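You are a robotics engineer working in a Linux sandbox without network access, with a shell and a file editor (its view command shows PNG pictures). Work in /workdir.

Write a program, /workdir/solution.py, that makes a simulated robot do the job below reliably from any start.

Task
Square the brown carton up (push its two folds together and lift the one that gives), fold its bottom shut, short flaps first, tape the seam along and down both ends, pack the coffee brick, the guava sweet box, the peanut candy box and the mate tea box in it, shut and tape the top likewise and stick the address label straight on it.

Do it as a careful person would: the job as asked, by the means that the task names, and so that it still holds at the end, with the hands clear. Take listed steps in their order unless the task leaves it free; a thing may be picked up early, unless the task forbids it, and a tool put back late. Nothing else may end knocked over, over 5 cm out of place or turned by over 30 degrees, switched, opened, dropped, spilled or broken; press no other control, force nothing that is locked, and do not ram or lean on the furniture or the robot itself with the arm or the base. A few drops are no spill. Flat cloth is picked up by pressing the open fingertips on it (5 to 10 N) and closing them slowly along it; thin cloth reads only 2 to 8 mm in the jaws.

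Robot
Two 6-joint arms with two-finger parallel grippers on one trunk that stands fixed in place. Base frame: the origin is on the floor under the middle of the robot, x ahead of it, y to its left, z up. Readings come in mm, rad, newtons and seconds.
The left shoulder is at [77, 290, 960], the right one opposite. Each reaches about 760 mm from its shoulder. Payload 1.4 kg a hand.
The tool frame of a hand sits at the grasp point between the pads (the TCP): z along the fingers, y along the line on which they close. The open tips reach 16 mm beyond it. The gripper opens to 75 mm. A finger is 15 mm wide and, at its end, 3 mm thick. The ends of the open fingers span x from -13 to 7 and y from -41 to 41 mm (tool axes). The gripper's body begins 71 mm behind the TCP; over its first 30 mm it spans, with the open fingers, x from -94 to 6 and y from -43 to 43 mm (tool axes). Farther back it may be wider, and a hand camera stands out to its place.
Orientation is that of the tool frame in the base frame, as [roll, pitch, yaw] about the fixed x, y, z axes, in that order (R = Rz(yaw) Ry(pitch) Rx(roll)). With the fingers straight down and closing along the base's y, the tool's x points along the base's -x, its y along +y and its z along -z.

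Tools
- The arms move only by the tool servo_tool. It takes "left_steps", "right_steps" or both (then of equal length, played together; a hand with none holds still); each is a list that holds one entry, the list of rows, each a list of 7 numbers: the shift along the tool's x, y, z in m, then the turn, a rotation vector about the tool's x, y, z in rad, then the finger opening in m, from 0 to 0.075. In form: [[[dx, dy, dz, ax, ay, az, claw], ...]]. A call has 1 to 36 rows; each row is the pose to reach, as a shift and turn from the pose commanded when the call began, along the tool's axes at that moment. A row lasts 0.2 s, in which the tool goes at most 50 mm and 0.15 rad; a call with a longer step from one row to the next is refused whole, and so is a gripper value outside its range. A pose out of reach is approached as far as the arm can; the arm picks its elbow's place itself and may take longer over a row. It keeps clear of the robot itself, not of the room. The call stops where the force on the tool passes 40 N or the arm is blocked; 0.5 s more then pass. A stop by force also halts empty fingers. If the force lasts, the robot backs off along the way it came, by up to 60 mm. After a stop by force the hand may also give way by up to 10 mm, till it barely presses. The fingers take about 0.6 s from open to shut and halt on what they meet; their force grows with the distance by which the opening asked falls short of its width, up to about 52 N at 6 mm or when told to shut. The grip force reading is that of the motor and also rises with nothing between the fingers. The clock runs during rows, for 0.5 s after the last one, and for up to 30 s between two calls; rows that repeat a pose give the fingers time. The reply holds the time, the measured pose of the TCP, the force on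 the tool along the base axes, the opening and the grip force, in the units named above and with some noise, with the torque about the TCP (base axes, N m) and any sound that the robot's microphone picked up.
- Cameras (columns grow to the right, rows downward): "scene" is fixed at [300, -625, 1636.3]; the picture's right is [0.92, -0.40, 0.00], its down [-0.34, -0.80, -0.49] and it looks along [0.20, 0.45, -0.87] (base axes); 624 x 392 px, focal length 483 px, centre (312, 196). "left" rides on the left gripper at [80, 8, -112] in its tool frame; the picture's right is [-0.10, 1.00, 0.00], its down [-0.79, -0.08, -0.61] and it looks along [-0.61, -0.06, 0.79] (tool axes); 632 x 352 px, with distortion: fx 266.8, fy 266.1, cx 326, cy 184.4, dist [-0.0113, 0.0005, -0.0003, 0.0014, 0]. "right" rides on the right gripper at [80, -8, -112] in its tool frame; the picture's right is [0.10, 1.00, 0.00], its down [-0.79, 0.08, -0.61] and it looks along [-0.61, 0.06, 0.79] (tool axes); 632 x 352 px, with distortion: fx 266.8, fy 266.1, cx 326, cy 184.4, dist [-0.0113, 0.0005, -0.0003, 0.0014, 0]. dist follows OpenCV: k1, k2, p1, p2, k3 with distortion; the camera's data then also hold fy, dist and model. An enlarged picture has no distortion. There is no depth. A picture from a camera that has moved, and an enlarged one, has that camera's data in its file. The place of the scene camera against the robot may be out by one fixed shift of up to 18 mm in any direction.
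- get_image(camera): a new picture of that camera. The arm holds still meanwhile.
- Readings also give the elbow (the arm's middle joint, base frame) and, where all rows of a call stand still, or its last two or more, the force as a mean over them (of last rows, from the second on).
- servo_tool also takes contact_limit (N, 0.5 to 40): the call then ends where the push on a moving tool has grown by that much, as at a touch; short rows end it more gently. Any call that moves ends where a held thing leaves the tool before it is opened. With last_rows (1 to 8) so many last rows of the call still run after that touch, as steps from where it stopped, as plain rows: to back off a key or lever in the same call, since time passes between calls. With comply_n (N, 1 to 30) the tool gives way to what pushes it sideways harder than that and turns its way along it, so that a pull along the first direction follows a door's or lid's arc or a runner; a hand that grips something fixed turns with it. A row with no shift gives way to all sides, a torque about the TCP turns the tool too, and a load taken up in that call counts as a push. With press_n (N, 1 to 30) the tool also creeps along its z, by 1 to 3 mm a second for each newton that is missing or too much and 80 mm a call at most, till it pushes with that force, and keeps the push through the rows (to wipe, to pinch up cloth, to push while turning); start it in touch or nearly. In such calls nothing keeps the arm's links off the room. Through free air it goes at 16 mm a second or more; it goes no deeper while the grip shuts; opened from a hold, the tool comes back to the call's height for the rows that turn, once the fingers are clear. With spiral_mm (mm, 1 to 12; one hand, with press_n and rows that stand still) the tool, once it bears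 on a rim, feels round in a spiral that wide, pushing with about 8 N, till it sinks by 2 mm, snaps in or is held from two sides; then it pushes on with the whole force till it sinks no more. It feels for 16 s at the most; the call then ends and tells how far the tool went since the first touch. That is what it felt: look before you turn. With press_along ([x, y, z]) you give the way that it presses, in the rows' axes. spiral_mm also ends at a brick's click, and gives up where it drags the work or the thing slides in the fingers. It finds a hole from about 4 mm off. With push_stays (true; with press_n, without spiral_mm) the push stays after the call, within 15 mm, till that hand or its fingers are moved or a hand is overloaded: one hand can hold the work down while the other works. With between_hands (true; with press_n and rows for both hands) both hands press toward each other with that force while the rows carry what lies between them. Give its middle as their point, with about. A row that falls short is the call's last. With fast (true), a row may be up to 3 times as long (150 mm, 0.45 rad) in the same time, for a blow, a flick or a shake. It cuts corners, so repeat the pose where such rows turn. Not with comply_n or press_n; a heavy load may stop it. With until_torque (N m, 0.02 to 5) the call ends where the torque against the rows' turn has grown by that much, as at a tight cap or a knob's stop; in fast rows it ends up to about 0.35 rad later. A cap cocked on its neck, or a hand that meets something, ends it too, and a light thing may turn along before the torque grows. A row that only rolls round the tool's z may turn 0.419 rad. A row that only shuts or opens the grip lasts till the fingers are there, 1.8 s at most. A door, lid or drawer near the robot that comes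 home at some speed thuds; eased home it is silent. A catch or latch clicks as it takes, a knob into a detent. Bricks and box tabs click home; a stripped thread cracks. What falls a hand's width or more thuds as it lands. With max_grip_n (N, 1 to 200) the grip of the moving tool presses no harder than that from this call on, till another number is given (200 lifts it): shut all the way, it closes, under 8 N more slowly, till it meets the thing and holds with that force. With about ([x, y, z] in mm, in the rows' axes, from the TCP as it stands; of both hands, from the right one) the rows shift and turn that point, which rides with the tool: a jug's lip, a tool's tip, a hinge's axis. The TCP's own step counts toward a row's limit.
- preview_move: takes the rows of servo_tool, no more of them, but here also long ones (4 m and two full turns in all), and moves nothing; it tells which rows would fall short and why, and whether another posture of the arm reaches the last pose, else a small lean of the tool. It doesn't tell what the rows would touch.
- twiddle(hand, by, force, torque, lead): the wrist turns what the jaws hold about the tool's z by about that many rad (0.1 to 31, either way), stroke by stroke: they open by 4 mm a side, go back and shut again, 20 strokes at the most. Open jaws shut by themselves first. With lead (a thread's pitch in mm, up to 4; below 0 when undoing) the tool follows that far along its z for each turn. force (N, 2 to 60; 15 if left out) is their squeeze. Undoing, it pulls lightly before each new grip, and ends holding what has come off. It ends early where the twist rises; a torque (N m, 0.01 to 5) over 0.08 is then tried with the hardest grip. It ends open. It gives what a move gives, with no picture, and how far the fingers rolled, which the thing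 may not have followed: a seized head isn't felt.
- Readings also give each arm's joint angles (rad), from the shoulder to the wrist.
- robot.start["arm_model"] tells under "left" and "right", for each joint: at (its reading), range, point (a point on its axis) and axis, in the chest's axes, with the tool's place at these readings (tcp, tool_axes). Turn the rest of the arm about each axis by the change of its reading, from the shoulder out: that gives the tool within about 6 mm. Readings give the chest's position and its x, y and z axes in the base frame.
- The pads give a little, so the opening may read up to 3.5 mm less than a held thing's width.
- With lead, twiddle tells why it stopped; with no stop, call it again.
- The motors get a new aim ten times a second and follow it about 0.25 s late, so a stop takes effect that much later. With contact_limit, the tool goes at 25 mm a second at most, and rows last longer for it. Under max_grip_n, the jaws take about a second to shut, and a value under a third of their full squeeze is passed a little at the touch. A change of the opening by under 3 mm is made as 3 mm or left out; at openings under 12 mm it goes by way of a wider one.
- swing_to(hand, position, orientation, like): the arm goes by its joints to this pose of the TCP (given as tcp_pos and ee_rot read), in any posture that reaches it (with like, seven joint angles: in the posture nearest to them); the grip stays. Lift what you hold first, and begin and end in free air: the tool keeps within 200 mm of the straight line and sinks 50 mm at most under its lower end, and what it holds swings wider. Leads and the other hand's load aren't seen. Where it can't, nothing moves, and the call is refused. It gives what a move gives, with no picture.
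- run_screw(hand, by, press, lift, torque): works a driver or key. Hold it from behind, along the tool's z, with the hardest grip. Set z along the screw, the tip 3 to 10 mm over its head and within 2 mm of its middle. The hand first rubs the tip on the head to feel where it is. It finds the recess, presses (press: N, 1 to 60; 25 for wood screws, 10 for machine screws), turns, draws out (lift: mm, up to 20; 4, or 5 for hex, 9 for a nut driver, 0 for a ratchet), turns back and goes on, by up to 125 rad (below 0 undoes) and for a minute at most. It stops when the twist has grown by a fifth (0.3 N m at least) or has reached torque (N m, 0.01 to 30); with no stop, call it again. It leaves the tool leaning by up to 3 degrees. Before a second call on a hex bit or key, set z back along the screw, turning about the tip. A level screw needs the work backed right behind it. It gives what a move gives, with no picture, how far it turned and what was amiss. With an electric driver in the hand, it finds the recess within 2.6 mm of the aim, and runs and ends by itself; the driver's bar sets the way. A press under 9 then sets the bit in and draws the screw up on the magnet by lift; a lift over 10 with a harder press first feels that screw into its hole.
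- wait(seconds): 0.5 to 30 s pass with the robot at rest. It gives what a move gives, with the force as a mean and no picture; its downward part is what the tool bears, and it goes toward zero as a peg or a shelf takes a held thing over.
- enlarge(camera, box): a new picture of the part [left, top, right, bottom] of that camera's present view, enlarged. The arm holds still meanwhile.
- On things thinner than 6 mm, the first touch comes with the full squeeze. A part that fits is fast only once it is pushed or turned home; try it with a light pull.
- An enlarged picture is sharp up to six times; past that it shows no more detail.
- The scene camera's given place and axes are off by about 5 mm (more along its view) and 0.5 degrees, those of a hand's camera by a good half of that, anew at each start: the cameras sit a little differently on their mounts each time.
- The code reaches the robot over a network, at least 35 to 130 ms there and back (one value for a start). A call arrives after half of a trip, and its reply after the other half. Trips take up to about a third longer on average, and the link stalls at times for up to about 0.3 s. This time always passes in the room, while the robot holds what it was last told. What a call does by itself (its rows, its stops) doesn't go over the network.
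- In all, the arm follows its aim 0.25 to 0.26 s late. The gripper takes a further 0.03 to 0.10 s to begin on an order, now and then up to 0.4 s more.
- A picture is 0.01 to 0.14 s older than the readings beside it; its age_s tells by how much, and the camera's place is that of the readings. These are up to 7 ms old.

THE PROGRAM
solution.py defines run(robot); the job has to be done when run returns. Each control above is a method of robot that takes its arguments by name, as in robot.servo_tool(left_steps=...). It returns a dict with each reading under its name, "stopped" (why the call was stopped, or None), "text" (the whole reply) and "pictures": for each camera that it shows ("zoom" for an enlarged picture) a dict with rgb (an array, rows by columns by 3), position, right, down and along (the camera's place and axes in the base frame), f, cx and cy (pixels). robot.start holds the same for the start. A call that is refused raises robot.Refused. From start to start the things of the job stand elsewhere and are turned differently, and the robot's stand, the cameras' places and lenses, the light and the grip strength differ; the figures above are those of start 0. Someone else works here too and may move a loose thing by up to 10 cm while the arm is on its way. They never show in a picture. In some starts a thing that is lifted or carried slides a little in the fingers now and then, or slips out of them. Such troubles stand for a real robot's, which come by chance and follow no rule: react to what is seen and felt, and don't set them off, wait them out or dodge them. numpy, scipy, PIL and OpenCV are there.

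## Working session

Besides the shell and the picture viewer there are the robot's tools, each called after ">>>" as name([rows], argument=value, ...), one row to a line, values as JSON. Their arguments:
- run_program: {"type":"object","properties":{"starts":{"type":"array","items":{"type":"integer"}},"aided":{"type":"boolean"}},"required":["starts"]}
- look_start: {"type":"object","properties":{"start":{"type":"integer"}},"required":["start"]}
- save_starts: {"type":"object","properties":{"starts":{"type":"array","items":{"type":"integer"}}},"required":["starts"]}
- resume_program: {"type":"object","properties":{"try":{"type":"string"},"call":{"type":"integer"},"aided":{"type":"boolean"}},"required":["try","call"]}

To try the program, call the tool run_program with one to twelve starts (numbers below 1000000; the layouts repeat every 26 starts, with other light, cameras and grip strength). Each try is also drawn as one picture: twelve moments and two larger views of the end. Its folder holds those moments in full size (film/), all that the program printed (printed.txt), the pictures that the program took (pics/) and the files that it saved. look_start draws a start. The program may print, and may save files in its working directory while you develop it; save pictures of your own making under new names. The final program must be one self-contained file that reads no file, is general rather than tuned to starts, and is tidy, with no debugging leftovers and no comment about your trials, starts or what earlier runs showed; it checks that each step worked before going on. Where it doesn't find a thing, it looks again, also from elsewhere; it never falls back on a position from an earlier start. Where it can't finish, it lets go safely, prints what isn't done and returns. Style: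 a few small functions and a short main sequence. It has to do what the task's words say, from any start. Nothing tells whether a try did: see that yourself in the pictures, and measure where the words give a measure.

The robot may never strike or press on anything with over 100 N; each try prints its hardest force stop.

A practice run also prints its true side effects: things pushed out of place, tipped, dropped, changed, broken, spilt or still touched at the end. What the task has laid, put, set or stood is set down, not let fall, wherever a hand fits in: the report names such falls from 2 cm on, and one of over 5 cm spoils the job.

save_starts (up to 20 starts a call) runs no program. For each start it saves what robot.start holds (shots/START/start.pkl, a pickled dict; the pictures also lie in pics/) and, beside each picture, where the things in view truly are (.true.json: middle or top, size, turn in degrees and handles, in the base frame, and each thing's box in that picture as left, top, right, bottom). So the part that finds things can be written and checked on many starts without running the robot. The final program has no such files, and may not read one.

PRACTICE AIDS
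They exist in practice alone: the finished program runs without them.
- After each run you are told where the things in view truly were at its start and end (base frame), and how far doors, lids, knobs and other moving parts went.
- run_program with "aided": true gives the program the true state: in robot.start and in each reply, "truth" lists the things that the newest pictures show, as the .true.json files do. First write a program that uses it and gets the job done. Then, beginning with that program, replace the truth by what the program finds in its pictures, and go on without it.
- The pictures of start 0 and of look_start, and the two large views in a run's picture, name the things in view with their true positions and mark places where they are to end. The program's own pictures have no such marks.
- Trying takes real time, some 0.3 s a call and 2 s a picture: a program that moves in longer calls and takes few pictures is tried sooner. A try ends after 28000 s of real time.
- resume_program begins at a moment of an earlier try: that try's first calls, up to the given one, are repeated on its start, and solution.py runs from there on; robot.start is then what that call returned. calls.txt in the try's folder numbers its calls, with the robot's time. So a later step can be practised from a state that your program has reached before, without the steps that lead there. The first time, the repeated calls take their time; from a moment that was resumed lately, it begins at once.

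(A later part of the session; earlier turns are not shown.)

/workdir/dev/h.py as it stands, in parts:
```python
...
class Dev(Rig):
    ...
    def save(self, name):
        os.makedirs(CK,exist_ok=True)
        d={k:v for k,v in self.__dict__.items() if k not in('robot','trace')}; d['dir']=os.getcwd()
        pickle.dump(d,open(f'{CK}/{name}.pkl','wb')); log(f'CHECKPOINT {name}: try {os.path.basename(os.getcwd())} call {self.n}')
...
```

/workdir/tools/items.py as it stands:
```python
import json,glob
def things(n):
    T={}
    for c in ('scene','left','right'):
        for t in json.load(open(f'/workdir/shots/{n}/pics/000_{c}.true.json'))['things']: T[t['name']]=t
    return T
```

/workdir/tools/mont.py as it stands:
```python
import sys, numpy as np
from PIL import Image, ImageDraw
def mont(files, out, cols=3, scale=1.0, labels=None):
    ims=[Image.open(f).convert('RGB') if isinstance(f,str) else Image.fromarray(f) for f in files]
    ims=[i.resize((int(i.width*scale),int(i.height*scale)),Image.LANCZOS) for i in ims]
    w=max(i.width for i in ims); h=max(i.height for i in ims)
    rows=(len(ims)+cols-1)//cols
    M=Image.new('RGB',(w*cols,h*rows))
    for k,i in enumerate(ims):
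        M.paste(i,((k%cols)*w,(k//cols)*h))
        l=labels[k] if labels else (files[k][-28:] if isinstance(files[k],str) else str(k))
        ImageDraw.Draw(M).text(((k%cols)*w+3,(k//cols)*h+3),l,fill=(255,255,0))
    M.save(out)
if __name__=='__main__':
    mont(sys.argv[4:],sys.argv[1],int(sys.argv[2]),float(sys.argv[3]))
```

```bash
cd /workdir && cat dev/tape.py dev/turn.py dev/exp_square.py; cat tools/dry.py tools/last.sh; cat runs/072_start17/log.txt; ls runs/072_start17 runs/072_start17/film
```

```text
from flap import *
ROLLER=vec(141,-50,0)
def ring(c,r,n,z): return [(c[0]+r*np.cos(a),c[1]+r*np.sin(a),h) for a in np.arange(n)*2*PI/n for h in z]
GUN=np.array(ring((33,8),55,24,(-27,0,25))+[(x,y,z) for x in np.linspace(-153,-24,9) for y in (-28,-6) for z in (-15,15)]+[(128,-24,z) for z in (-25,0,25)],float)
NOSE=np.array(ring((141,-50),12.5,12,(-25,0,25)),float)
def gun_truth(g):
    t=g.truth['red tape gun']; return pose(t['centre'],rot(Z,t['yaw']))
def gun_pose(p,heading,gam):
    d=rot(Z,heading)@X; k=np.cross(Z,d)
    return pose(p,rot(k,-gam)@axes(k,-Z))@pose(-ROLLER)
def carry(g,G,F=(0,0,0),h='right'):
    H=g.mem['hold']; T=G@inv(H); q=ik(h,T)
    tau=jacobian(h,q,at(G,(30,0,0)))[:3].T@(Z*5)+jacobian(h,q,at(G,ROLLER))[:3].T@vec(*F)
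    return fk(h,q+tau/1000/STIFFNESS)
def roller(g,h='right'): return at(g.read(h)@g.mem['hold'],ROLLER)
def hold_gun(g,G):
    g.mem['hold']=H=inv(g.read('right'))@G; g.mem['skip']=['red tape gun']; g.mem['load']={'right':at(H,GUN)}
def free_gun(g): g.mem['load']={}
def side(K,s,a,out=0):
    k=1 if s=='b' else -1; return flap_frame(K,s,'B',a)@pinch(k*(86+out),-k*75,-k,r=56+out*.25)
def look_from(hand,cam,target,up=Z):
    """tool pose that puts the hand camera at cam, looking at target (picture's down ~ up)"""
    s=SIDE[hand]; al=unit(vec(-0.61,-0.06*s,0.79)); dn=vec(-0.79,-0.08*s,-0.61)
    R=axes(vec(*target)-cam,up)@axes(al,dn).T
    return pose(vec(*cam)-R@vec(80,8*s,-112),R)
def look_best(hand,target,cams):
    best=None
    for c in cams:
        d=unit(vec(*target)-c)
        for a in range(0,360,30):
            T=look_from(hand,vec(*c),target,rot(d,a)@Z); m=margin(hand,T)-0.02*min(a,360-a)
            low=at(T,hand_points(hand,75))[:,2].min()
            if low>830 and (best is None or m>best[0]): best=(m,T)
    return best[1]
def gun_true(g):
    from scipy.optimize import least_squares
    M=g.read('right')@g.mem['hold']; t=g.truth['red tape gun']
    if t['n']<g.n or 'handles' not in t: return M
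    c=vec(*t['centre']); hv=vec(*t['handles'][0])-c
    def f(w):
        R=from_rotvec(w)@M[:3,:3]; x=R[:,0]; e=np.radians((heading(x)-t['yaw']+180)%360-180)*np.hypot(*x[:2])
        return [*(R@vec(-94,-17,0)-hv),e*200,(np.degrees(np.arccos(R[2,2]))-t['tilt'])*1.5,*(w*10)]
    return pose(c,from_rotvec(least_squares(f,np.zeros(3)).x)@M[:3,:3])
def seam(g):
    """true frame of the seam: origin mid top, x draw direction"""
    c=g.truth['brown carton']; R=rot(Z,c['yaw']); p=vec(*c['centre'])+R@vec(0,76.75,0)
    return pose((p[0],p[1],p[2]+53),rot(Z,c['yaw']+180))
class Stroke:
    def __init__(s,g): s.g=g; s.S=g.mem['S']; s.off=g.mem.get('off',np.zeros(3)); s.d=s.S[:3,0]; g.mem['quiet']=1
    skew=0
    def T(s,x,z,gam,F=(0,0,0)): return pose(s.off)@carry(s.g,gun_pose(at(s.S,(x,0,z)),heading(s.d)+s.skew,gam),F)
    def tell(s,tag):
        g=s.g; g.call('get_image',camera='scene'); G=gun_true(g); C=seam(g); x=inv(C)[:3,:3]@G[:3,0]; c=g.truth['brown carton']; S=s.S
        log(tag,'model',I(at(inv(S),roller(g))),'true',I(at(inv(C)@G,ROLLER)),'gam %.0f'%np.degrees(np.arctan2(x[0],-x[2])),'axis',I(np.degrees((inv(C)[:3,:3]@G[:3,2])[[0,2]])),'F',I(inv(S)[:3,:3]@g.force('right')),'C',I(at(inv(S),C[:3,3])),c['yaw'],g.mem.pop('heard',''))
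    def air(s,x,z,gam):
        g=s.g; g.go('right',s.T(x,z,gam),speed=60,spin=30)
        s.off=g.mem['off']=s.off+at(s.S,(x,0,z))-roller(g); g.go('right',s.T(x,z,gam),speed=30); s.tell('air')
from tape import *
def poke(h,F,phi,beta,roll):
    s=SIDE[h]; return F@tip_at(-s*X*103.5,rot(X,phi)@rot(Y,s*beta)@axes(s*X,-Z)@rot(Z,roll))
def both(F,f=0,gap=0,back=0,w=(45,45,180)):
    x=F[:3,0]; W=dict(left=(30,30,-90),right=w)
    return {h:loaded(h,pose(-SIDE[h]*x*gap)@poke(h,F,*W[h])@pose(-Z*back),SIDE[h]*x*f) for h in SIDE}
def many(L): return {h:[d[h] for d in L] for h in SIDE}
def fr(x,y,z,yaw): return pose((x,y,z),rot(Z,yaw))
def zs(g,tag):
    g.call('get_image',camera='scene'); t=g.truth; c=t['brown carton']
    log(tag,'l/r',[(I(t[k]['centre']) if t[k]['n']==g.n else None) for k in ('left wall','right wall')],'C',I(c['centre']),c['yaw'],c['tilt'],'tips',[I(at(g.read(h),(0,0,16))) for h in SIDE],'F',[I(g.force(h)) for h in SIDE])
def tip_over(g,c,yaw,f=10):
    C=fr(*c,868,yaw); F0=C@pose((0,-50,0)); w0,w1=vec(60,68,205),vec(45,45,180)
    g.mem['panels']={'box':(C@pose((0,0,-37)),vec(103.5,78.5,90))}
    for h in SIDE: g.swing(h,both(F0,0,25,20,w0)[h],jaw=0)
    g.move(**both(F0,0,20,0,w0)); g.mem['panels']={}; g.move(**both(F0,f,w=w0),speed=30); zs(g,'squeeze')
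    F1=fr(385,-200,868,-88)
    g.move(**many([both(blend(F0,F1,s),f,w=w0+s*(w1-w0)) for s in (.25,.5,.75,1)]),speed=80,spin=30); zs(g,'yaw')
    for x,z in ((390,900),(400,925),(410,945),(450,915),(470,895)):
        g.move(**both(fr(x,-200,z,-88),f),speed=50); zs(g,z)
    g.pic('s',about=(430,-200,850),half=200)
    F=fr(485,-200,866,-88); g.move(**both(F,f),speed=40); zs(g,'down'); g.move(**both(F,0,25),speed=40); zs(g,'free'); g.move(**both(F,0,30,50))
def quarter(g,c,yaw,f=13,beta=10,phi=55,jaw=60):
    P=vec(0,-15,0); z0=868; w0,w1=vec(60,68,205),vec(45,45,180)
    C=fr(*c,z0,yaw); F0=C@pose(P)
    def B(F,a=0,f=0,gap=0,back=0,w=w1):
        x=F[:3,0]; return dict(left=loaded('left',pose(-x*gap)@poke('left',F,phi-a,beta,0)@pose(-Z*back),x*f),right=loaded('right',pose(x*gap)@poke('right',F,*w)@pose(-Z*back),-x*f))
    g.mem['panels']={'box':(C@pose((0,0,-37)),vec(103.5,78.5,90))}
    for h in SIDE: g.swing(h,B(F0,0,0,22,10,w0)[h],jaw=jaw if h=='left' else 0)
    g.move(**B(F0,0,0,20,0,w0)); g.mem['panels']={}; g.move(**B(F0,0,f,w=w0),speed=30); zs(g,'squeeze')
    F1=fr(420,-220,z0,-85)
    g.move(**many([B(blend(F0,F1,s),0,f,w=w0+s*(w1-w0)) for s in (.25,.5,.75,1)]),speed=80,spin=30); zs(g,'yaw')
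    def F(a,up): r=np.radians(a); return fr(420+a*0.65,-220,TABLE+(z0-TABLE)*np.cos(r)+(78.5-P[1])*np.sin(r)+up,-85)
    for A in ((0,),(10,20,30),(40,50,60),(70,80,90)):
        g.move(**many([B(F(a,18),a,f) for a in A]),speed=70,spin=30); zs(g,A[-1])
    g.pic('s',about=(430,-200,850),half=200)
    assert g.truth['brown carton']['tilt']>150 or __import__('h').DRY
    g.move(**B(F(90,-2),90,f),speed=40); zs(g,'down'); g.move(**B(F(90,0),90,0,25),speed=40); zs(g,'free'); g.move(**B(F(90,60),90,0,30))
import sys; sys.path.insert(0,'/workdir/dev')
from h import *
def main(g):
    C=g.mem['C']; ex=C[:3,0]; g.mem['skip']=['label feeder']; yaw=-94
    Rr=aim(yaw+180,37,90); J=9; Rl=aim(yaw,30,-90); low=vec(0,-np.sign(Rr[2,1])*J/2,16); up=vec(0,np.sign(Rr[2,1])*(J/2+3.5),16)
    g.move(left=tip_at(at(C,(-112,0,15)),Rl),right=tip_at(at(C,(272,0,25)),Rr,low),jaw=dict(right=J))
    g.move(left=tip_at(at(C,(-112,0,-1)),Rl),right=tip_at(at(C,(266,0,-1)),Rr,low),speed=30)
    g.move(left=tip_at(at(C,(-92,0,-1)),Rl),right=tip_at(at(C,(250,0,-1)),Rr,low),speed=30); g.st()
    R0=g.read('right'); Lr=g.read('left')
    g.move(left=loaded('left',Lr,ex*10-Z*4),right=loaded('right',pose(Z*3)@R0,-ex*10,up),speed=30); g.st()
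    p0=at(g.read('right'),up); p0[2]=TABLE+9; B=p0-ex*150-Z*5; log(at(inv(C),p0))
    def force(a): return min(24,200/a+4)
    def way(a): return ex*np.cos(np.radians(a))+Z*np.sin(np.radians(a))
    def R(a): return aim(yaw+180,np.interp(a,(15,60),(37,25)),90)
    for a in (6,10,15,25,40,55,70,80,90):
        d=unit(ex*200+150*way(a))
        g.move(left=loaded('left',Lr,ex*force(a)-Z*4),right=loaded('right',tip_at(B+150*way(a),R(a),up),-d*force(a)-Z*np.interp(a,(40,70),(0,3)),up),speed=50)
        if a>20: g.st(a); g.angles(look=True)
    g.pic('r','right',box=[226,80,426,220]); g.save('sq2')
    g.go('left',[pose(-ex*12+Z*60)@Lr,pose(-ex*40+Z*110)@Lr]); g.go('left',tip_at((380,150,920),DOWN)); g.angles(look=True)
    for top in (100,110,120,130):
        g.go('right',loaded('right',tip_at(B+150*way(top),R(90),up),-way(top)*7-ex*2,up),speed=50); g.st(top,['right']); g.angles(look=True)
    g.pic('l','left'); g.pic('r','right',box=[226,80,426,220])
    g.go('right',[loaded('right',tip_at(B+150*way(a),R(90),up),-way(a)*4,up) for a in range(top,85,-10)],speed=50); g.angles(look=True)
    g.shift('right',Z*30+ex*20,speed=50); g.angles('free',look=True); g.call('wait',seconds=10); g.angles('free',look=True)
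    g.pic('s',about=at(C,(0,0,70))); g.save('sq3')
def run(robot): runner(robot,main,'sq0')
"""Dry run of solution.py on a robot that does just what it is told."""
import sys,os,pickle,json,importlib.util,numpy as np
sys.path.insert(0,'/workdir/dev')
from kin import *
class Refused(Exception): pass
class Mock:
    Refused=Refused
    def __init__(s,n,ck=None):
        s.start=pickle.load(open(f'/workdir/shots/{n%26}/start.pkl','rb'))
        T={}
        for c in ('scene','left','right'):
            for t in json.load(open(f'/workdir/shots/{n%26}/pics/000_{c}.true.json'))['things']: T[t['name']]=t
        s.start['truth']=list(T.values()); s.t=0
        s.cmd={h:pose(s.start[h+'_tcp_pos'],Rotation.from_euler('xyz',s.start[h+'_ee_rot']).as_matrix()) for h in SIDE}
        s.w={h:75 for h in SIDE}
        if ck:
            d=pickle.load(open(f'/workdir/ck/{ck}.pkl','rb')); s.cmd=dict(d['cmd']); s.w=dict(d['jaw']); s.start.pop('truth'); s.start=dict(s.reply(),pictures=s.start['pictures'])
    def reply(s):
        r=dict(stopped=None,text='',time_s=s.t,pictures={})
        for h in SIDE:
            q=ik(h,s.cmd[h]); q=np.zeros(6) if q is None else q
            r.update({h+'_tcp_pos':s.cmd[h][:3,3],h+'_ee_rot':Rotation.from_matrix(s.cmd[h][:3,:3]).as_euler('xyz'),h+'_wrist_force':[0,0,0],h+'_moment':[0,0,0],h+'_grip_width':s.w[h],h+'_grip_force':0,h+'_joint angles':np.insert(q,2,0)})
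        return r
    def servo_tool(s,**a):
        for h in SIDE:
            if h+'_steps' in a:
                rows=np.array(a[h+'_steps'][0]); assert len(rows)<=36
                P=[np.eye(4)]+[pose(r[:3]*1000,from_rotvec(r[3:6])) for r in rows]
                for p,q in zip(P,P[1:]):
                    d=inv(p)@q; assert np.linalg.norm(d[:3,3])<=50 and np.linalg.norm(rotvec(d[:3,:3]))<=.15,'step'
                assert 0<=rows[:,6].min() and rows[:,6].max()<=.075
                s.cmd[h]=s.cmd[h]@P[-1]; s.w[h]=rows[-1][6]*1000
        s.t+=len(rows)*.2+.6
        return s.reply()
    def swing_to(s,hand,position,orientation,like=None):
        s.cmd[hand]=pose(position,Rotation.from_euler('xyz',orientation).as_matrix()); s.t+=2
        if margin(hand,s.cmd[hand])<0.5: print('!! swing margin',hand,position)
        return s.reply()
    def wait(s,seconds): s.t+=seconds; return s.reply()
    def get_image(s,camera): return dict(stopped=None,text='',pictures={camera:s.start['pictures'][camera]})
    def enlarge(s,camera,box): return dict(stopped=None,text='',pictures={'zoom':s.start['pictures'][camera]})
if __name__=='__main__':
    os.makedirs('/tmp/dry',exist_ok=True); os.chdir('/tmp/dry'); open('log.txt','w').close()
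    import h; h.Dev.save=lambda s,n:None; h.DRY.append(1)
    sp=importlib.util.spec_from_file_location('sol','/workdir/solution.py'); m=importlib.util.module_from_spec(sp); sp.loader.exec_module(m)
    r=Mock(int(sys.argv[1]),sys.argv[2] if len(sys.argv)>2 else None); m.run(r)
    L=open('log.txt').read().split('\n'); tb=[i for i,l in enumerate(L) if 'Traceback' in l]
    print('\n'.join([l[:200] for l in L if l.startswith(('!!','>>'))]+(L[tb[0]:] if tb else []))); print('dry ok, sim time %.0f'%r.t)
#!/bin/bash
# show log of last run and make a montage of its v*.png ; usage: last.sh cols scale [n-th last]
cd /workdir; python3 -c "from PIL import Image; Image.new(\"RGB\",(8,8)).save(\"view/m.png\")"; d=$(ls -d runs/* | sort -V | tail -${3:-1} | head -1); echo $d; cat $d/log.txt 2>/dev/null | cut -c1-330
f=$(ls $d/v*.png 2>/dev/null); [ -n "$f" ] && python3 tools/mont.py view/m.png ${1:-3} ${2:-1.0} $f
exit 0
[334 t=385] shut |l (357,-196,916) e(3,0,18) a(-1,-4,1) F(-1,1,3) w3
     bB90 bT1 bW92 fB88 fT-11 lB89 lT0 lW87 rT0 rW87 C(473,-218,900) y-81.0 t177
[336 t=386] 0 |l (354,-195,912) e(0,0,-6) a(1,1,0) F(-1,1,0) w3
     bB90 bT1 bW92 fB88 fT-2 lB89 lT0 lW87 rT0 rW87 C(472,-218,898) y-82.0 t178
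[338 t=388] 20 |l (375,-187,965) e(0,1,0) a(0,-1,1) F(0,0,-2) w3
     bB90 bT1 bW92 fB88 fT0 lB89 lT0 lW87 rT0 rW87 C(480,-210,907) y-80.0 t155
[340 t=389] 40 |l (408,-178,986) e(2,1,-2) a(0,-1,1) F(0,-1,-1) w3
     bB90 bT1 bW92 fB88 fT0 lB89 lT0 lW87 rT0 rW87 C(490,-202,897) y-79.0 t136
[342 t=391] 60 |l (444,-166,986) e(3,2,2) a(0,-2,1) F(-3,2,-2) w3
     bB90 bT1 bW92 fB88 fT0 lB89 lT0 lW87 rT0 rW87 C(498,-196,880) y-78.0 t118
[344 t=392] 75 |l (471,-158,964) e(5,2,1) a(1,-2,1) F(-2,2,-1) w3
     bB90 bT1 bW92 fB88 fT-1 lB89 lT0 lW87 rT0 rW87 C(499,-192,849) y-77.0 t104
[346 t=394] 90 |l (493,-150,918) e(4,3,0) a(1,-2,1) F(-3,2,-1) w3
     bB90 bT1 bW92 fB88 fT-1 lB89 lT0 lW87 rT0 rW87 C(495,-189,802) y-76.0 t90
    free bB90 bT1 bW92 fB88 fT-1 lB89 lT0 lW87 rT0 rW87 C(492,-193,792) y-77.0 t89
CHECKPOINT up1: try 072_start17 call 352
(418,-213,794) -77.0
>> right guava sweet box tilt (6,8)
[357 t=412] guava sweet box |r (380,108,780) e(4,1,2) a(0,-1,0) F(-1,-2,1) w52
     bB90 bT1 bW92 fB88 fT-1 lB89 lT0 lW87 rB89 rT0 rW87 C(492,-193,792) y-77.0 t89
  # 363 the right forearm leant on something, up to 14 N
[363 t=423] placed |r (463,-241,792) e(4,5,10) a(1,-1,0) F(-9,-1,14) w50
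(32,36,-18) -85.0 13 True
  # 365 the right forearm leant on something, up to 15 N
  # 366 the right forearm leant on something, up to 6 N
     bB90 bT1 bW92 fT0 lT0 lW87 rB89 rT0 rW87 C(502,-192,792) y-83.0 t89
(37,29,-30) -90.0 1 True
>> left mate tea box tilt (0,0)
[372 t=436] mate tea box |l (463,115,786) e(-1,0,2) a(0,0,0) F(-1,1,1) w50
>> right mate tea box tilt (6,8)
[383 t=454] mate tea box |r (377,108,786) e(4,0,2) a(0,-1,0) F(0,0,2) w40
     bB90 bT0 bW92 fB88 fT0 lT0 rB89 rT0 rW87 C(502,-192,792) y-83.0 t89
[389 t=464] placed |r (402,-256,794) e(-2,-4,6) a(-2,0,-1) F(1,0,8) w39
(37,-41,-14) -84.0 93 True
     bB90 bT0 bW92 fB88 fT0 lT0 lW87 rB89 rT0 rW87 C(494,-192,792) y-84.0 t89
(41,-33,-20) -85.0 91 True
>> left coffee brick tilt (0,0)
[398 t=478] coffee brick |l (371,210,785) e(-1,0,1) a(0,0,0) F(-1,1,1) w50
>> right coffee brick tilt (6,8)
[409 t=496] coffee brick |r (383,109,786) e(3,1,2) a(0,0,0) F(-1,-1,2) w50
     bB90 bT0 bW92 fB88 fT0 lB89 lT0 lW87 rT0 C(494,-192,792) y-84.0 t89
  # 415 the right forearm leant on something, up to 11 N
[415 t=509] placed |r (444,-155,796) e(3,1,8) a(1,-1,0) F(-5,0,7) w48
(-36,42,-14) 98.0 17 True
  # 417 the right forearm leant on something, up to 11 N
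  # 418 the right forearm leant on something, up to 9 N
     bB90 bT0 bW92 fB88 fT0 lB89 lT0 lW87 rT0 rW87 C(501,-192,792) y-82.0 t89
(-41,36,-26) 96.0 1 True
>> left peanut candy box tilt (0,0)
[424 t=523] peanut candy box |l (456,213,783) e(-2,-1,1) a(0,0,0) F(-1,0,1) w46
>> right peanut candy box tilt (6,8)
[435 t=544] peanut candy box |r (382,109,783) e(3,1,1) a(0,0,0) F(-1,-2,0) w38
     bB90 bT0 bW92 fB88 fT0 lB89 lT0 lW87 rT0 C(501,-192,792) y-82.0 t89
[441 t=557] placed |r (383,-170,790) e(-1,3,4) a(1,0,1) F(0,0,3) w38
(-28,-31,-18) 96.0 83 True
     bB90 bT0 bW92 fB88 fT0 lB89 lT0 lW87 rT0 rW87 C(498,-195,792) y-83.0 t89
(-31,-30,-22) 96.0 89 True
CHECKPOINT packed: try 072_start17 call 448
real 259 s
runs/072_start17:
calls.txt
film
film.png
log.txt
pics
printed.txt
solution.py
trace.pkl
v01_r.pkl
v01_r.png
v02_r.pkl
v02_r.png
v03_r.pkl
v03_r.png
v04_r.pkl
v04_r.png
v05_s.pkl
v05_s.png

runs/072_start17/film:
00_339s.png
01_380s.png
02_386s.png
03_389s.png
04_392s.png
05_398s.png
06_427s.png
07_462s.png
08_488s.png
09_514s.png
10_555s.png
11_565s.png
```

```bash
cd /workdir && for r in 042 044 049 060 062 065 071; do echo "=== $r"; cat runs/${r}_start17/solution.py; done
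```

```text
=== 042
import sys; sys.path.insert(0,'/workdir/dev'); sys.path.insert(0,'/workdir/tools')
from h import *
from s_pinch import grasp
def main(g):
    c=g.truth['brown carton']; g.mem['skip']=[]
    K=tube(*c['centre'][:2],c['yaw'],0)@pose((12,0,0)); G=grasp(-5,52,1,d=14); G0=pose(G[:3,3],rot(X,-12)@G[:3,:3])
    g.mem['panels']=panels(K); g.go('right',tip_at((330,-480,980),DOWN))
    g.swing('left',K@pose((-130,-45,90))@G0); g.go('left',K@pose((-30,-45,30))@G0,jaw=30); g.angles(look=True); g.go('left',K@pose((0,-40,5))@G0,jaw=30); g.go('left',K@pose((0,0,2))@G0,speed=60); g.st('at',['left']); g.pic('l','left')
    g.grip('left',0); g.st('shut',['left']); g.angles(look=True)
    g.mem['panels']=None; g.shift('left',Z*60,speed=50); g.st('lift',['left']); g.angles(look=True); g.call('wait',seconds=3); g.angles(look=True)
    x0,y0=K[:2,3]
    for a in (20,40,60,75,90):
        s=a/90; g.go('left',tube(x0+s*(450-x0),y0+s*(-190-y0),c['yaw']+s*(-45-c['yaw']),a,12)@G,speed=100,spin=30); g.st(a,['left']); g.angles(look=True)
    g.shift('left',-Z*12,speed=40); g.angles(look=True); g.pic('s',about=(450,-190,850)); g.save('pin0')
    g.grip('left',25); g.shift('left',Z*45,speed=50); g.angles('free',look=True); g.save('up0')
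def run(robot): runner(robot,main,'sq3')
=== 044
import sys; sys.path.insert(0,'/workdir/dev')
from flap import *
def above(T,d):
    p=at(T,(0,0,16))+Z*d; return tip_at(p,leant('right',p,T[:3,:3],room=8))
def fold(g,side,*par):
    K=standing(g); S=short_stroke(K,side,'B',*par); T0=S[0][1]
    g.swing('right',above(T0,48)); g.go('right',above(T0,48),jaw=40); g.go('right',T0,speed=60); g.grip('right',0); g.angles('pinched',look=True)
    for part in (S[1:6],S[6:7],S[7:11],S[11:14],S[14:]):
        for a,T,j in part: g.go('right',T,jaw=j,spin=35) if len(part)==1 else None
        if len(part)>1: g.go('right',[T for a,T,j in part],spin=35,speed=60)
        g.st(part[-1][0],['right']); g.angles(look=True)
    g.pic('s',about=K[:3,3]+Z*50,half=150)
    g.go('right',[T for a,T,j in S[-2:9:-1]]+[above(S[10][1],90)],speed=80); g.angles('free',look=True)
def main(g):
    g.go('left',pose(Z*45)@g.cmd['left'],jaw=25) if g.grip('left',25) is not None else None; g.swing('left',tip_at((380,150,950),DOWN))
    fold(g,'r',1,15,-30,10,0); g.save('f1')
    fold(g,'l',-1,-30,15,0,0); g.save('f2')
def run(robot): runner(robot,main,'pin0')
=== 049
import sys; sys.path.insert(0,'/workdir/dev')
from flap import *
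def main(g):
    K=standing(g); G=pinch(0,25,1)
    take(g,'right',flap_frame(K,'f','B',0)@G); g.mem['panels']=None
    K=tube(420,-200,-88,90); g.go('right',flap_frame(K,'f','B',0)@G,speed=50,spin=20); drop(g,'right'); K=dry_set(g,K); g.angles()
    S=dict(left='l',right='r'); y=heading(K[:3,0])
    def W(h,a): return (y+np.interp(a,(20,90),(10,6)) if h=='left' else y+np.interp(a,(20,80),(165,178)),np.interp(a,(20,90,140),(45,40,34)),0)
    def Q(h,a,off=7): return P(K,S[h],a,W(h,a),np.interp(a,(60,100),(52,46)),0,off)
    for h in ('right','left'): g.swing(h,up(h,Q(h,22,24),45))
    g.move(**{h:up(h,Q(h,22,24),45) for h in SIDE},jaw=dict(left=0,right=0)); g.move(**{h:Q(h,22,22) for h in SIDE}); flaps(g,skip=['lB','rB'])
    for A in ((30,40,50,60),(70,80,90,100),(110,120),(130,140),(147,)):
        g.move(**{h:[Q(h,a) for a in A] for h in SIDE},speed=60); g.st(A[-1]); g.angles(look=True); need(g,rB=(min(A[-1]-30,110),200))
    g.pic('s',about=K[:3,3]+Z*50,half=150)
    g.move(**{h:[Q(h,a) for a in (135,120,105,90,70)]+[up(h,Q(h,70),75)] for h in SIDE},speed=80); g.angles('free',look=True); g.save('f3')
    K=dry_set(g,K,lB=80,rB=80); W=dict(left=(-15,60,90),right=(75,40,30)); S=dict(left='f',right='b')
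    for h in ('right','left'): g.swing(h,up(h,P(K,S[h],0,W[h],58,off=22),42))
    g.move(**{h:P(K,S[h],0,W[h],58,off=22) for h in SIDE}); flaps(g,skip=['fB','bB'])
    for A in ((0,10,20,30),(40,50,60),(70,80,95)):
        g.move(**{h:[P(K,S[h],a,W[h],58 if a<50 else 45) for a in A] for h in SIDE},speed=60); g.st(A[-1]); g.angles(look=True); need(g,bB=(A[-1]-35,200))
    g.pic('s',about=K[:3,3]+Z*50,half=150); g.save('f4')
    g.move(**{h:[P(K,S[h],a,W[h],45,off=12) for a in (70,50,30)] for h in SIDE},speed=60); g.angles('free',look=True)
def run(robot): runner(robot,main,'f2')
=== 060
import sys; sys.path.insert(0,'/workdir/dev')
from tape import *
def main(g):
    K=standing(g); y=heading(K[:3,0])
    palm=tip_at(at(K,(-44,-49,-18)),aim(y+180,45,180),(-5,0,16))
    g.swing('left',pose(Z*30)@side(K,'b',0,55),jaw=36); g.go('left',side(K,'b',0,45)); g.go('left',side(K,'b',0),speed=60); g.grip('left',0)
    g.swing('right',pose(Z*95)@palm); flaps(g,skip=['lB','rB','bB']); g.go('right',palm,speed=60)
    g.go('left',[side(K,'b',a) for a in range(0,41,10)],spin=30)
    g.go('right',pose(Z*100)@palm,speed=80); g.go('right',up('right',pose(K[:3,0]*140+Z*60)@palm,0))
    g.go('left',[side(K,'b',a) for a in range(50,96,15)],spin=30); g.st(95,['left']); g.angles(look=True)
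    g.go('left',[side(K,'b',a) for a in (80,65,50,42)],spin=35); g.grip('left',25); g.go('left',side(K,'b',42,45)); g.angles('free',look=True)
    K=dry_set(g,K,bB=40,lB=87,rB=87)
    g.swing('left',side(K,'f',0,45),jaw=36); g.go('left',side(K,'f',0),speed=60); g.grip('left',0); flaps(g,skip=['fB'])
    g.go('left',[side(K,'f',a) for a in range(5,96,15)],spin=30); g.st(95,['left']); g.angles(look=True)
    g.go('left',[side(K,'f',a) for a in (80,65,50,42)],spin=35); g.mem['panels']={}
    K2=tube(450,-210,-48,90)
    g.go('left',[side(blend(K,K2,s),'f',42) for s in (.25,.5,.75,1)],speed=60,spin=25); g.angles('turned',look=True)
    g.grip('left',25); g.go('left',side(K2,'f',42,45)); g.angles('free',look=True)
    K=dry_set(g,K2,fB=40); y=heading(K[:3,0])
    R=aim(y,55,0); p=at(K,(-62,-54,0)); flaps(g,skip=['fB','bB'])
    g.swing('left',tip_at(p+Z*80,R),jaw=75); g.go('left',tip_at(p+Z*40,R),speed=40); g.angles(look=True)
    g.go('left',tip_at(p+Z*15,R),speed=30,jaw=55); g.go('left',loaded('left',tip_at(p+Z*2,R),-Z*12),speed=30); g.st('held',['left']); g.angles(look=True); need(g,fB=(80,99),bB=(80,99))
    g.mem['panels']={}; K=dry_set(g,K,fB=90,bB=90); top=at(K,(0,-54,0)); y=heading(K[:3,0])
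    G=gun_truth(g); g.mem['skip']=['red tape gun']
    N=pose((-50,-17,-2),aim(0,0)); V=pose((-50,-17,-2),aim(180,-15))
    g.swing('right',up('right',G@N,130),jaw=60); g.go('right',up('right',G@N,50)); g.go('right',G@N,speed=80); g.grip('right',0); hold_gun(g,G)
    G2=pose((450,-540,769),rot(Z,45))
    g.go('right',[carry(g,pose(Z*20)@G),carry(g,pose(Z*20)@G2)],speed=80); g.go('right',G2@N,speed=40); g.grip('right',60); free_gun(g)
    g.go('right',up('right',G2@N,60)); g.swing('right',pose(Z*70)@G2@V); g.pic('g','right'); G2=gun_truth(g) if not h.DRY else G2; g.mem['G2']=G2
    g.go('right',pose(Z*60)@G2@V); g.go('right',G2@V,speed=60); g.grip('right',0); hold_gun(g,G2)
    g.go('right',carry(g,pose(Z*160)@G2),speed=100)
    g.swing('right',carry(g,gun_pose(top+K[:3,0]*165-Z*10,y+180,8))); g.st('hang',['right']); g.pic('s',about=top,half=200); log(g.truth['red tape gun']); g.pic('l','left')
    log('model',(g.read('right')@g.mem['hold'])[:3,3]); g.save('t4')
import h
def run(robot): runner(robot,main,'f3')
=== 062
import sys; sys.path.insert(0,'/workdir/dev')
from tape import *
def main(g):
    K=standing(g); y=heading(K[:3,0]); top=at(K,(0,-54,0)); d=-K[:3,0]; k=np.cross(Z,d); flaps(g,skip=['fB','bB']); g.mem['quiet']=1
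    off=np.zeros(3); S=pose(top,rot(Z,y+180))
    def T(s,z,gam,F=(0,0,0)): return pose(off)@carry(g,gun_pose(top+d*s+Z*z,y+180,gam),F)
    def tell(tag):
        g.call('get_image',camera='scene'); G=gun_true(g); C=seam(g); x=inv(C)[:3,:3]@G[:3,0]; c=g.truth['brown carton']
        log(tag,'model',I(at(inv(S),roller(g))),'true',I(at(inv(C)@G,ROLLER)),'gam %.0f'%np.degrees(np.arctan2(x[0],-x[2])),'F',I(inv(S)[:3,:3]@g.force('right')),'C',I(at(inv(S),C[:3,3])),c['yaw'],g.mem.pop('heard',''))
    def air(s,z,gam):
        nonlocal off
        g.go('right',T(s,z,gam),speed=60)
        off=off+top+d*s+Z*z-roller(g); g.go('right',T(s,z,gam),speed=30); tell('air')
    g.go('left',loaded('left',tip_at(top+d*30+Z*2,aim(y,55,0)),-Z*14),speed=30); g.st('hold',['left'])
    air(-145,-55,8)
    for F in (0,1,2,3,4): g.go('right',T(-116,-55,8,d*F),speed=30); tell(f'F{F}')
    for z in range(-45,6,10): g.go('right',T(-116,z,8,d*4),speed=30); tell(z)
    g.go('right',T(-120,25,0),speed=50); air(-95,25,-5)
    for F in (0,2,4,6,8): g.go('right',T(-95,12.5,-5,-Z*F),speed=30); tell(f'F{F}')
    for s in range(-85,-34,10): g.go('right',T(s,12.5,-5,-Z*8),speed=30); tell(s)
    g.mem['off']=off; g.mem['S']=S; g.angles(); g.pic('l','left'); g.save('t6')
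import h
def run(robot): runner(robot,main,'t4')
=== 065
import sys; sys.path.insert(0,'/workdir/dev')
from tape import *
def main(g):
    s=Stroke(g); T=s.T; S=s.S; d=s.d; k=np.cross(Z,d); top=S[:3,3]
    B=tip_at(top+d*10-k*56+Z*2,aim(-90,65,-90))
    g.go('left',pose(Z*25+d*20)@g.read('left'),speed=80); g.go('left',pose(Z*25)@B,jaw=0); g.go('left',loaded('left',B,-Z*15),speed=40); g.st('side',['left']); s.tell('side'); g.angles()
    g.go('right',[T(x,12.5,gam,-Z*7) for x,gam in ((0,-12),(35,-20),(65,-30),(90,-40))],speed=40,spin=25); s.tell('top')
    g.go('right',T(90,30,-45),speed=50); g.save('t8'); s.skew=7; g.go('right',T(125,35,-57),speed=60); s.air(120,0,-57)
    for F in (2,4,6): g.go('right',T(105,-3,-57,-d*F),speed=30); s.tell(f'F{F}')
    for z in (-15,-27,-39,-51): g.go('right',T(105,z,-57,-d*6),speed=30); s.tell(z)
    s.skew=0
    g.go('right',T(135,-55,-55),speed=40); g.go('right',T(140,45,-45),speed=60); s.tell('away')
    g.go('left',pose(Z*40+Y*40)@B); g.go('right',[T(80,70,-20),T(-100,60,0)]); g.go('left',pose(Z*60+Y*200)@B,jaw=75)
    G2=g.mem['G2']; V=inv(g.mem['hold']); g.swing('right',carry(g,pose(Z*160)@G2)); g.go('right',carry(g,pose(Z*20)@G2)); g.go('right',G2@V,speed=30); g.grip('right',60); free_gun(g); g.go('right',pose(Z*70)@G2@V)
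    g.pic('s',about=top,half=170)
    g.swing('left',look_best('left',top+d*80-Z*30,[top+d*300+Z*60]) ); g.pic('l','left'); g.save('t7')
import h
def run(robot): runner(robot,main,'t6')
=== 071
import sys; sys.path.insert(0,'/workdir/dev')
from turn import *
def main(g):
    g.mem['panels']={}; g.mem['skip']=[]
    g.call('get_image',camera='scene'); S=seam(g); yaw=g.truth['brown carton']['yaw']
    g.swing('left',tip_at((310,-60,930),aim(-45,60))); g.swing('right',tip_at((430,-430,960),aim(30,20)))
    quarter(g,S[:2,3],yaw)
    g.pic('s',about=S[:3,3],half=200); g.save('q1')
def run(robot): runner(robot,main,'t7')
```

```bash
cd /workdir/runs/072_start17 && ls pics | tr '\n' ' ' | cut -c1-900; echo; sed -n 368,386p calls.txt | cut -c1-150; cd /workdir; python3 tools/mont.py view/m.png 2 1.0 runs/072_start17/film/06_427s.png runs/072_start17/film/07_462s.png runs/072_start17/film/08_488s.png runs/072_start17/film/09_514s.png
```

```text
382_zoom.json 382_zoom.png 391_scene.json 391_scene.png 393_scene.json 393_scene.png 395_scene.json 395_scene.png 397_scene.json 397_scene.png 399_scene.json 399_scene.png 401_scene.json 401_scene.png 403_scene.json 403_scene.png 407_scene.json 407_scene.png 409_scene.json 409_scene.png 418_scene.json 418_scene.png 420_right.json 420_right.png 423_scene.json 423_scene.png 424_right.json 424_right.png 435_scene.json 435_scene.png 444_scene.json 444_scene.png 446_right.json 446_right.png 449_scene.json 449_scene.png 450_right.json 450_right.png 461_scene.json 461_scene.png 470_scene.json 470_scene.png 472_right.json 472_right.png 475_scene.json 475_scene.png 476_right.json 476_right.png 487_scene.json 487_scene.png 496_scene.json 496_scene.png 498_right.json 498_right.png 501_scene.json 501_scene.png 502_right.json 502_right.png 504_zoom.json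 504_zoom.png 

368 427.5 s get_image
369 430.6 s servo_tool
370 432.0 s servo_tool
371 433.4 s servo_tool
372 435.7 s servo_tool
373 436.9 s servo_tool
374 438.1 s servo_tool
375 439.8 s servo_tool
376 441.2 s servo_tool
377 442.2 s servo_tool
378 445.5 s servo_tool
379 445.6 s get_image
380 448.4 s servo_tool
381 449.8 s servo_tool
382 451.3 s servo_tool
383 454.3 s servo_tool
384 455.5 s servo_tool
385 457.5 s servo_tool
386 459.9 s servo_tool
```

View /workdir/view/m.png

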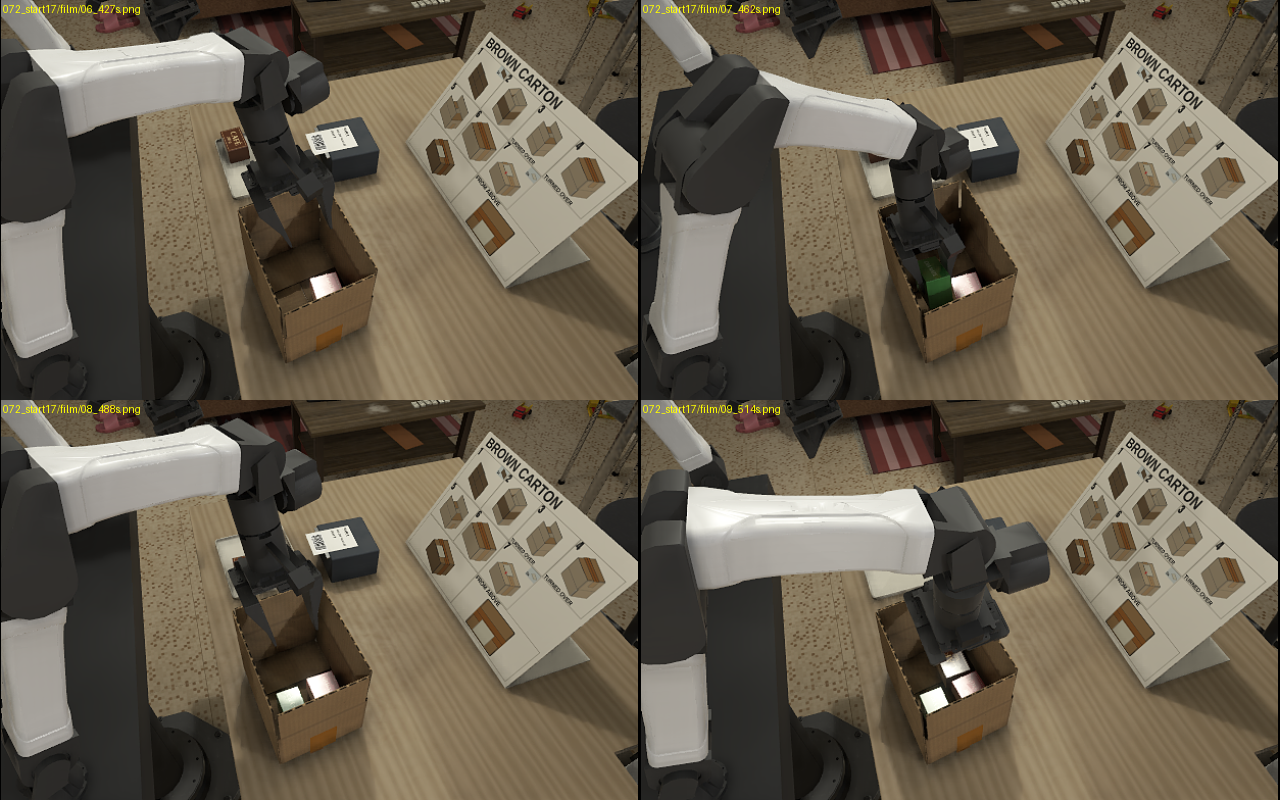

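```bash
cd /workdir/runs/072_start17 && python3 - <<'E'
import json,pickle,sys
sys.path.insert(0,'/workdir/dev')
from kin import *
print(json.load(open('pics/435_scene.json')).keys())
tr=pickle.load(open('trace.pkl','rb'))
for t in tr:
    if 371<=t['n']<=386:
        n=t['now']; h='left' if t['n']<381 else 'right'
        print(t['n']-1,h,np.round(n[h+'_tcp_pos']),np.round(t['cmd'][h][:3,3]),np.round(n[h+'_wrist_force']),n[h+'_grip_width'],n[h+'_grip_force'])
E
cd /workdir; python3 - <<'E'
from PIL import Image
ims=[Image.open(f'/workdir/runs/072_start17/pics/{k}_scene.png') for k in (423,435,461,487)]
o=Image.new('RGB',(1200,300))
for i,m in enumerate(ims): o.paste(m.crop((190,100,310,220)).resize((300,300),Image.LANCZOS),(300*i,0))
o.save('view/m.png')
E
```

```text
dict_keys(['position', 'right', 'down', 'along', 'f', 'cx', 'cy', 'age_s'])
370 left [458. 117. 828.] [464. 115. 824.] [-0.  0.  1.] 67.7 0.0
371 left [462. 115. 787.] [464. 115. 784.] [1. 1. 1.] 67.7 0.0
372 left [463. 115. 786.] [464. 115. 784.] [-0.  0.  0.] 49.8 8.1
373 left [466. 114. 830.] [464. 115. 834.] [-0. -0. -2.] 49.8 8.0
374 left [375. 113. 833.] [378. 110. 834.] [ 2. -1. -0.] 49.8 7.7
375 left [376. 110. 788.] [378. 110. 786.] [-1. -0.  1.] 49.8 7.9
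376 left [377. 110. 787.] [378. 110. 786.] [2. 0. 0.] 66.0 0.0
377 left [382. 106. 840.] [378. 110. 844.] [-0.  0. -2.] 66.0 0.1
378 left [280. 332. 975.] [277. 330. 976.] [ 1. -0.  0.] 66.0 0.1
379 left [280. 332. 975.] [277. 330. 976.] [ 1. -0.  0.] 66.0 0.1
380 right [373. 104. 936.] [372. 106. 933.] [-3. -3. -1.] 68.3 0.1
381 right [374. 105. 827.] [373. 108. 824.] [-2. -1. -0.] 68.3 0.0
382 right [386. 108. 794.] [373. 108. 784.] [ 2. -2.  7.] 68.6 1.6
383 right [377. 108. 786.] [373. 108. 784.] [2. 3. 5.] 39.9 11.5
384 right [377. 109. 829.] [373. 108. 834.] [-0.  0. -1.] 39.9 11.3
385 right [328.  58. 986.] [324.  57. 989.] [ 0. -0. -1.] 39.9 11.6
```

View /workdir/view/m.png

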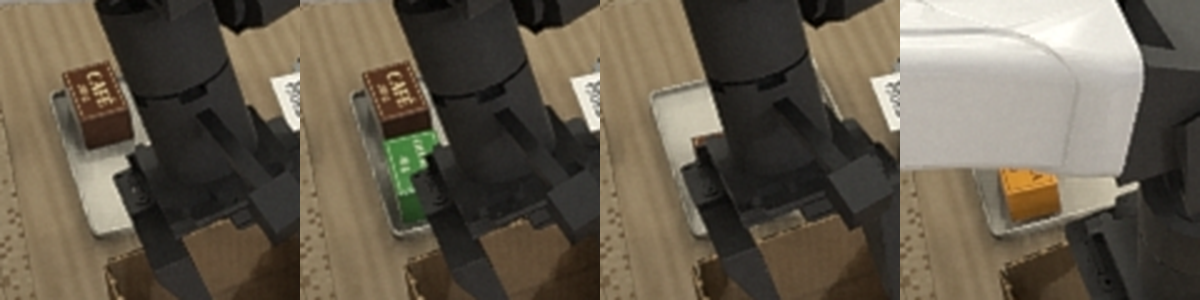

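```bash
cd /workdir
python3 - <<'E'
import pickle,json
d=pickle.load(open('/workdir/ck/packed.pkl','rb'))
for k in ('address label','label feeder','red tape gun'): print(d['truth'].get(k))
print(list(d['truth']))
print(d['mem'].keys())
E
python3 tools/items.py 2>/dev/null | head -5; ls runs/00[1-5]*/v*.png runs/00[1-5]*/pics/*zoom.png 2>/dev/null | head -30
```

```text
{'name': 'address label', 'centre': [576.0, 105.0, 815.0], 'size': [70.0, 100.0, 0.0], 'yaw': -91.0, 'tilt': 0, 'foot_top_z': [814.0, 816.0], 'n': 448}
{'name': 'label feeder', 'centre': [609.0, 105.0, 777.0], 'size': [120.0, 118.0, 75.0], 'yaw': -91.0, 'tilt': 0, 'foot_top_z': [740.0, 815.0], 'n': 437}
{'name': 'red tape gun', 'centre': [463.0, -552.0, 769.0], 'size': [307.0, 125.0, 58.0], 'yaw': 30.0, 'tilt': 0, 'foot_top_z': [740.0, 798.0], 'handles': [[391.0, -614.0, 769.0]], 'n': 448}
['brown carton', 'coffee brick', 'inside', 'guava sweet box', 'peanut candy box', 'mate tea box', 'address label', 'pantry tray', 'left bottom flap', 'front bottom flap', 'label feeder', 'left wall', 'back bottom flap', 'right bottom flap', 'left top flap', 'back wall', 'red tape gun', 'right wall', 'right top flap', 'back top flap', 'front top flap', 'leaflet']
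dict_keys(['scene', 'C', 'z0', 'Rr', 'skip', 'panels', 'K', 'ang', 'hold', 'load', 'G2', 'quiet', 'off', 'S'])
runs/003_start4/pics/001_zoom.png
runs/003_start4/pics/002_zoom.png
runs/003_start4/pics/003_zoom.png
runs/003_start4/pics/004_zoom.png
runs/003_start4/pics/005_zoom.png
runs/003_start4/pics/006_zoom.png
runs/003_start4/pics/007_zoom.png
runs/005_start13/pics/001_zoom.png
runs/005_start13/pics/002_zoom.png
runs/005_start13/pics/003_zoom.png
runs/005_start13/pics/004_zoom.png
runs/005_start13/pics/005_zoom.png
runs/005_start13/pics/006_zoom.png
```

```bash
cd /workdir && python3 - <<'E'
from PIL import Image
o=Image.new('RGB',(312*5,196*5))
for i in range(25):
    o.paste(Image.open(f'/workdir/shots/{i}/pics/000_scene.png').resize((312,196),Image.LANCZOS),(312*(i%5),196*(i//5)))
o.save('view/m.png')
E
```

```text
(no output)
```

View /workdir/view/m.png

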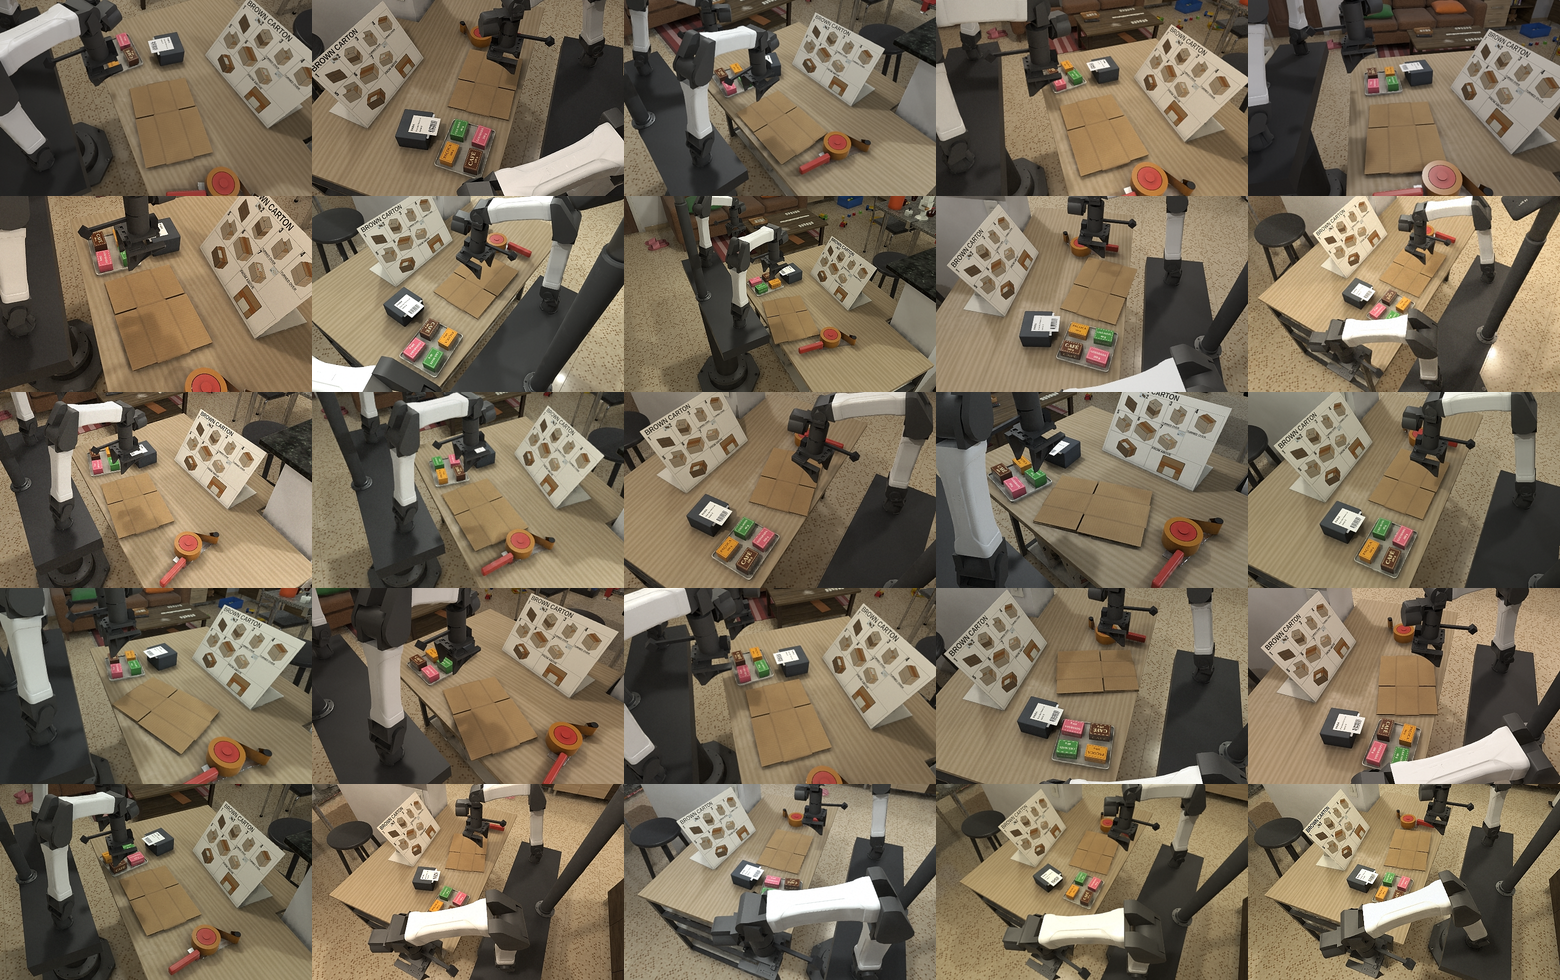

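```bash
cd /workdir && python3 tools/mont.py view/m.png 3 0.7 runs/005_start13/pics/00[1-6]_zoom.png
```

```text
(no output)
```

View /workdir/view/m.png

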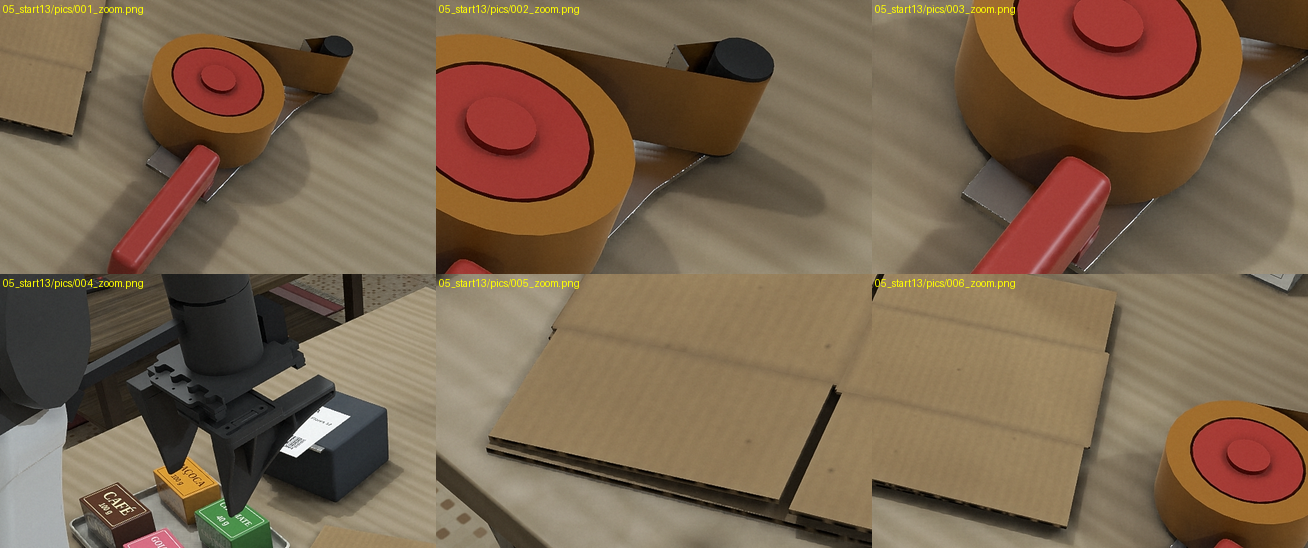

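```bash
cd /workdir && python3 tools/mont.py view/m.png 3 0.8 runs/003_start4/pics/00[1-6]_zoom.png
```

```text
(no output)
```

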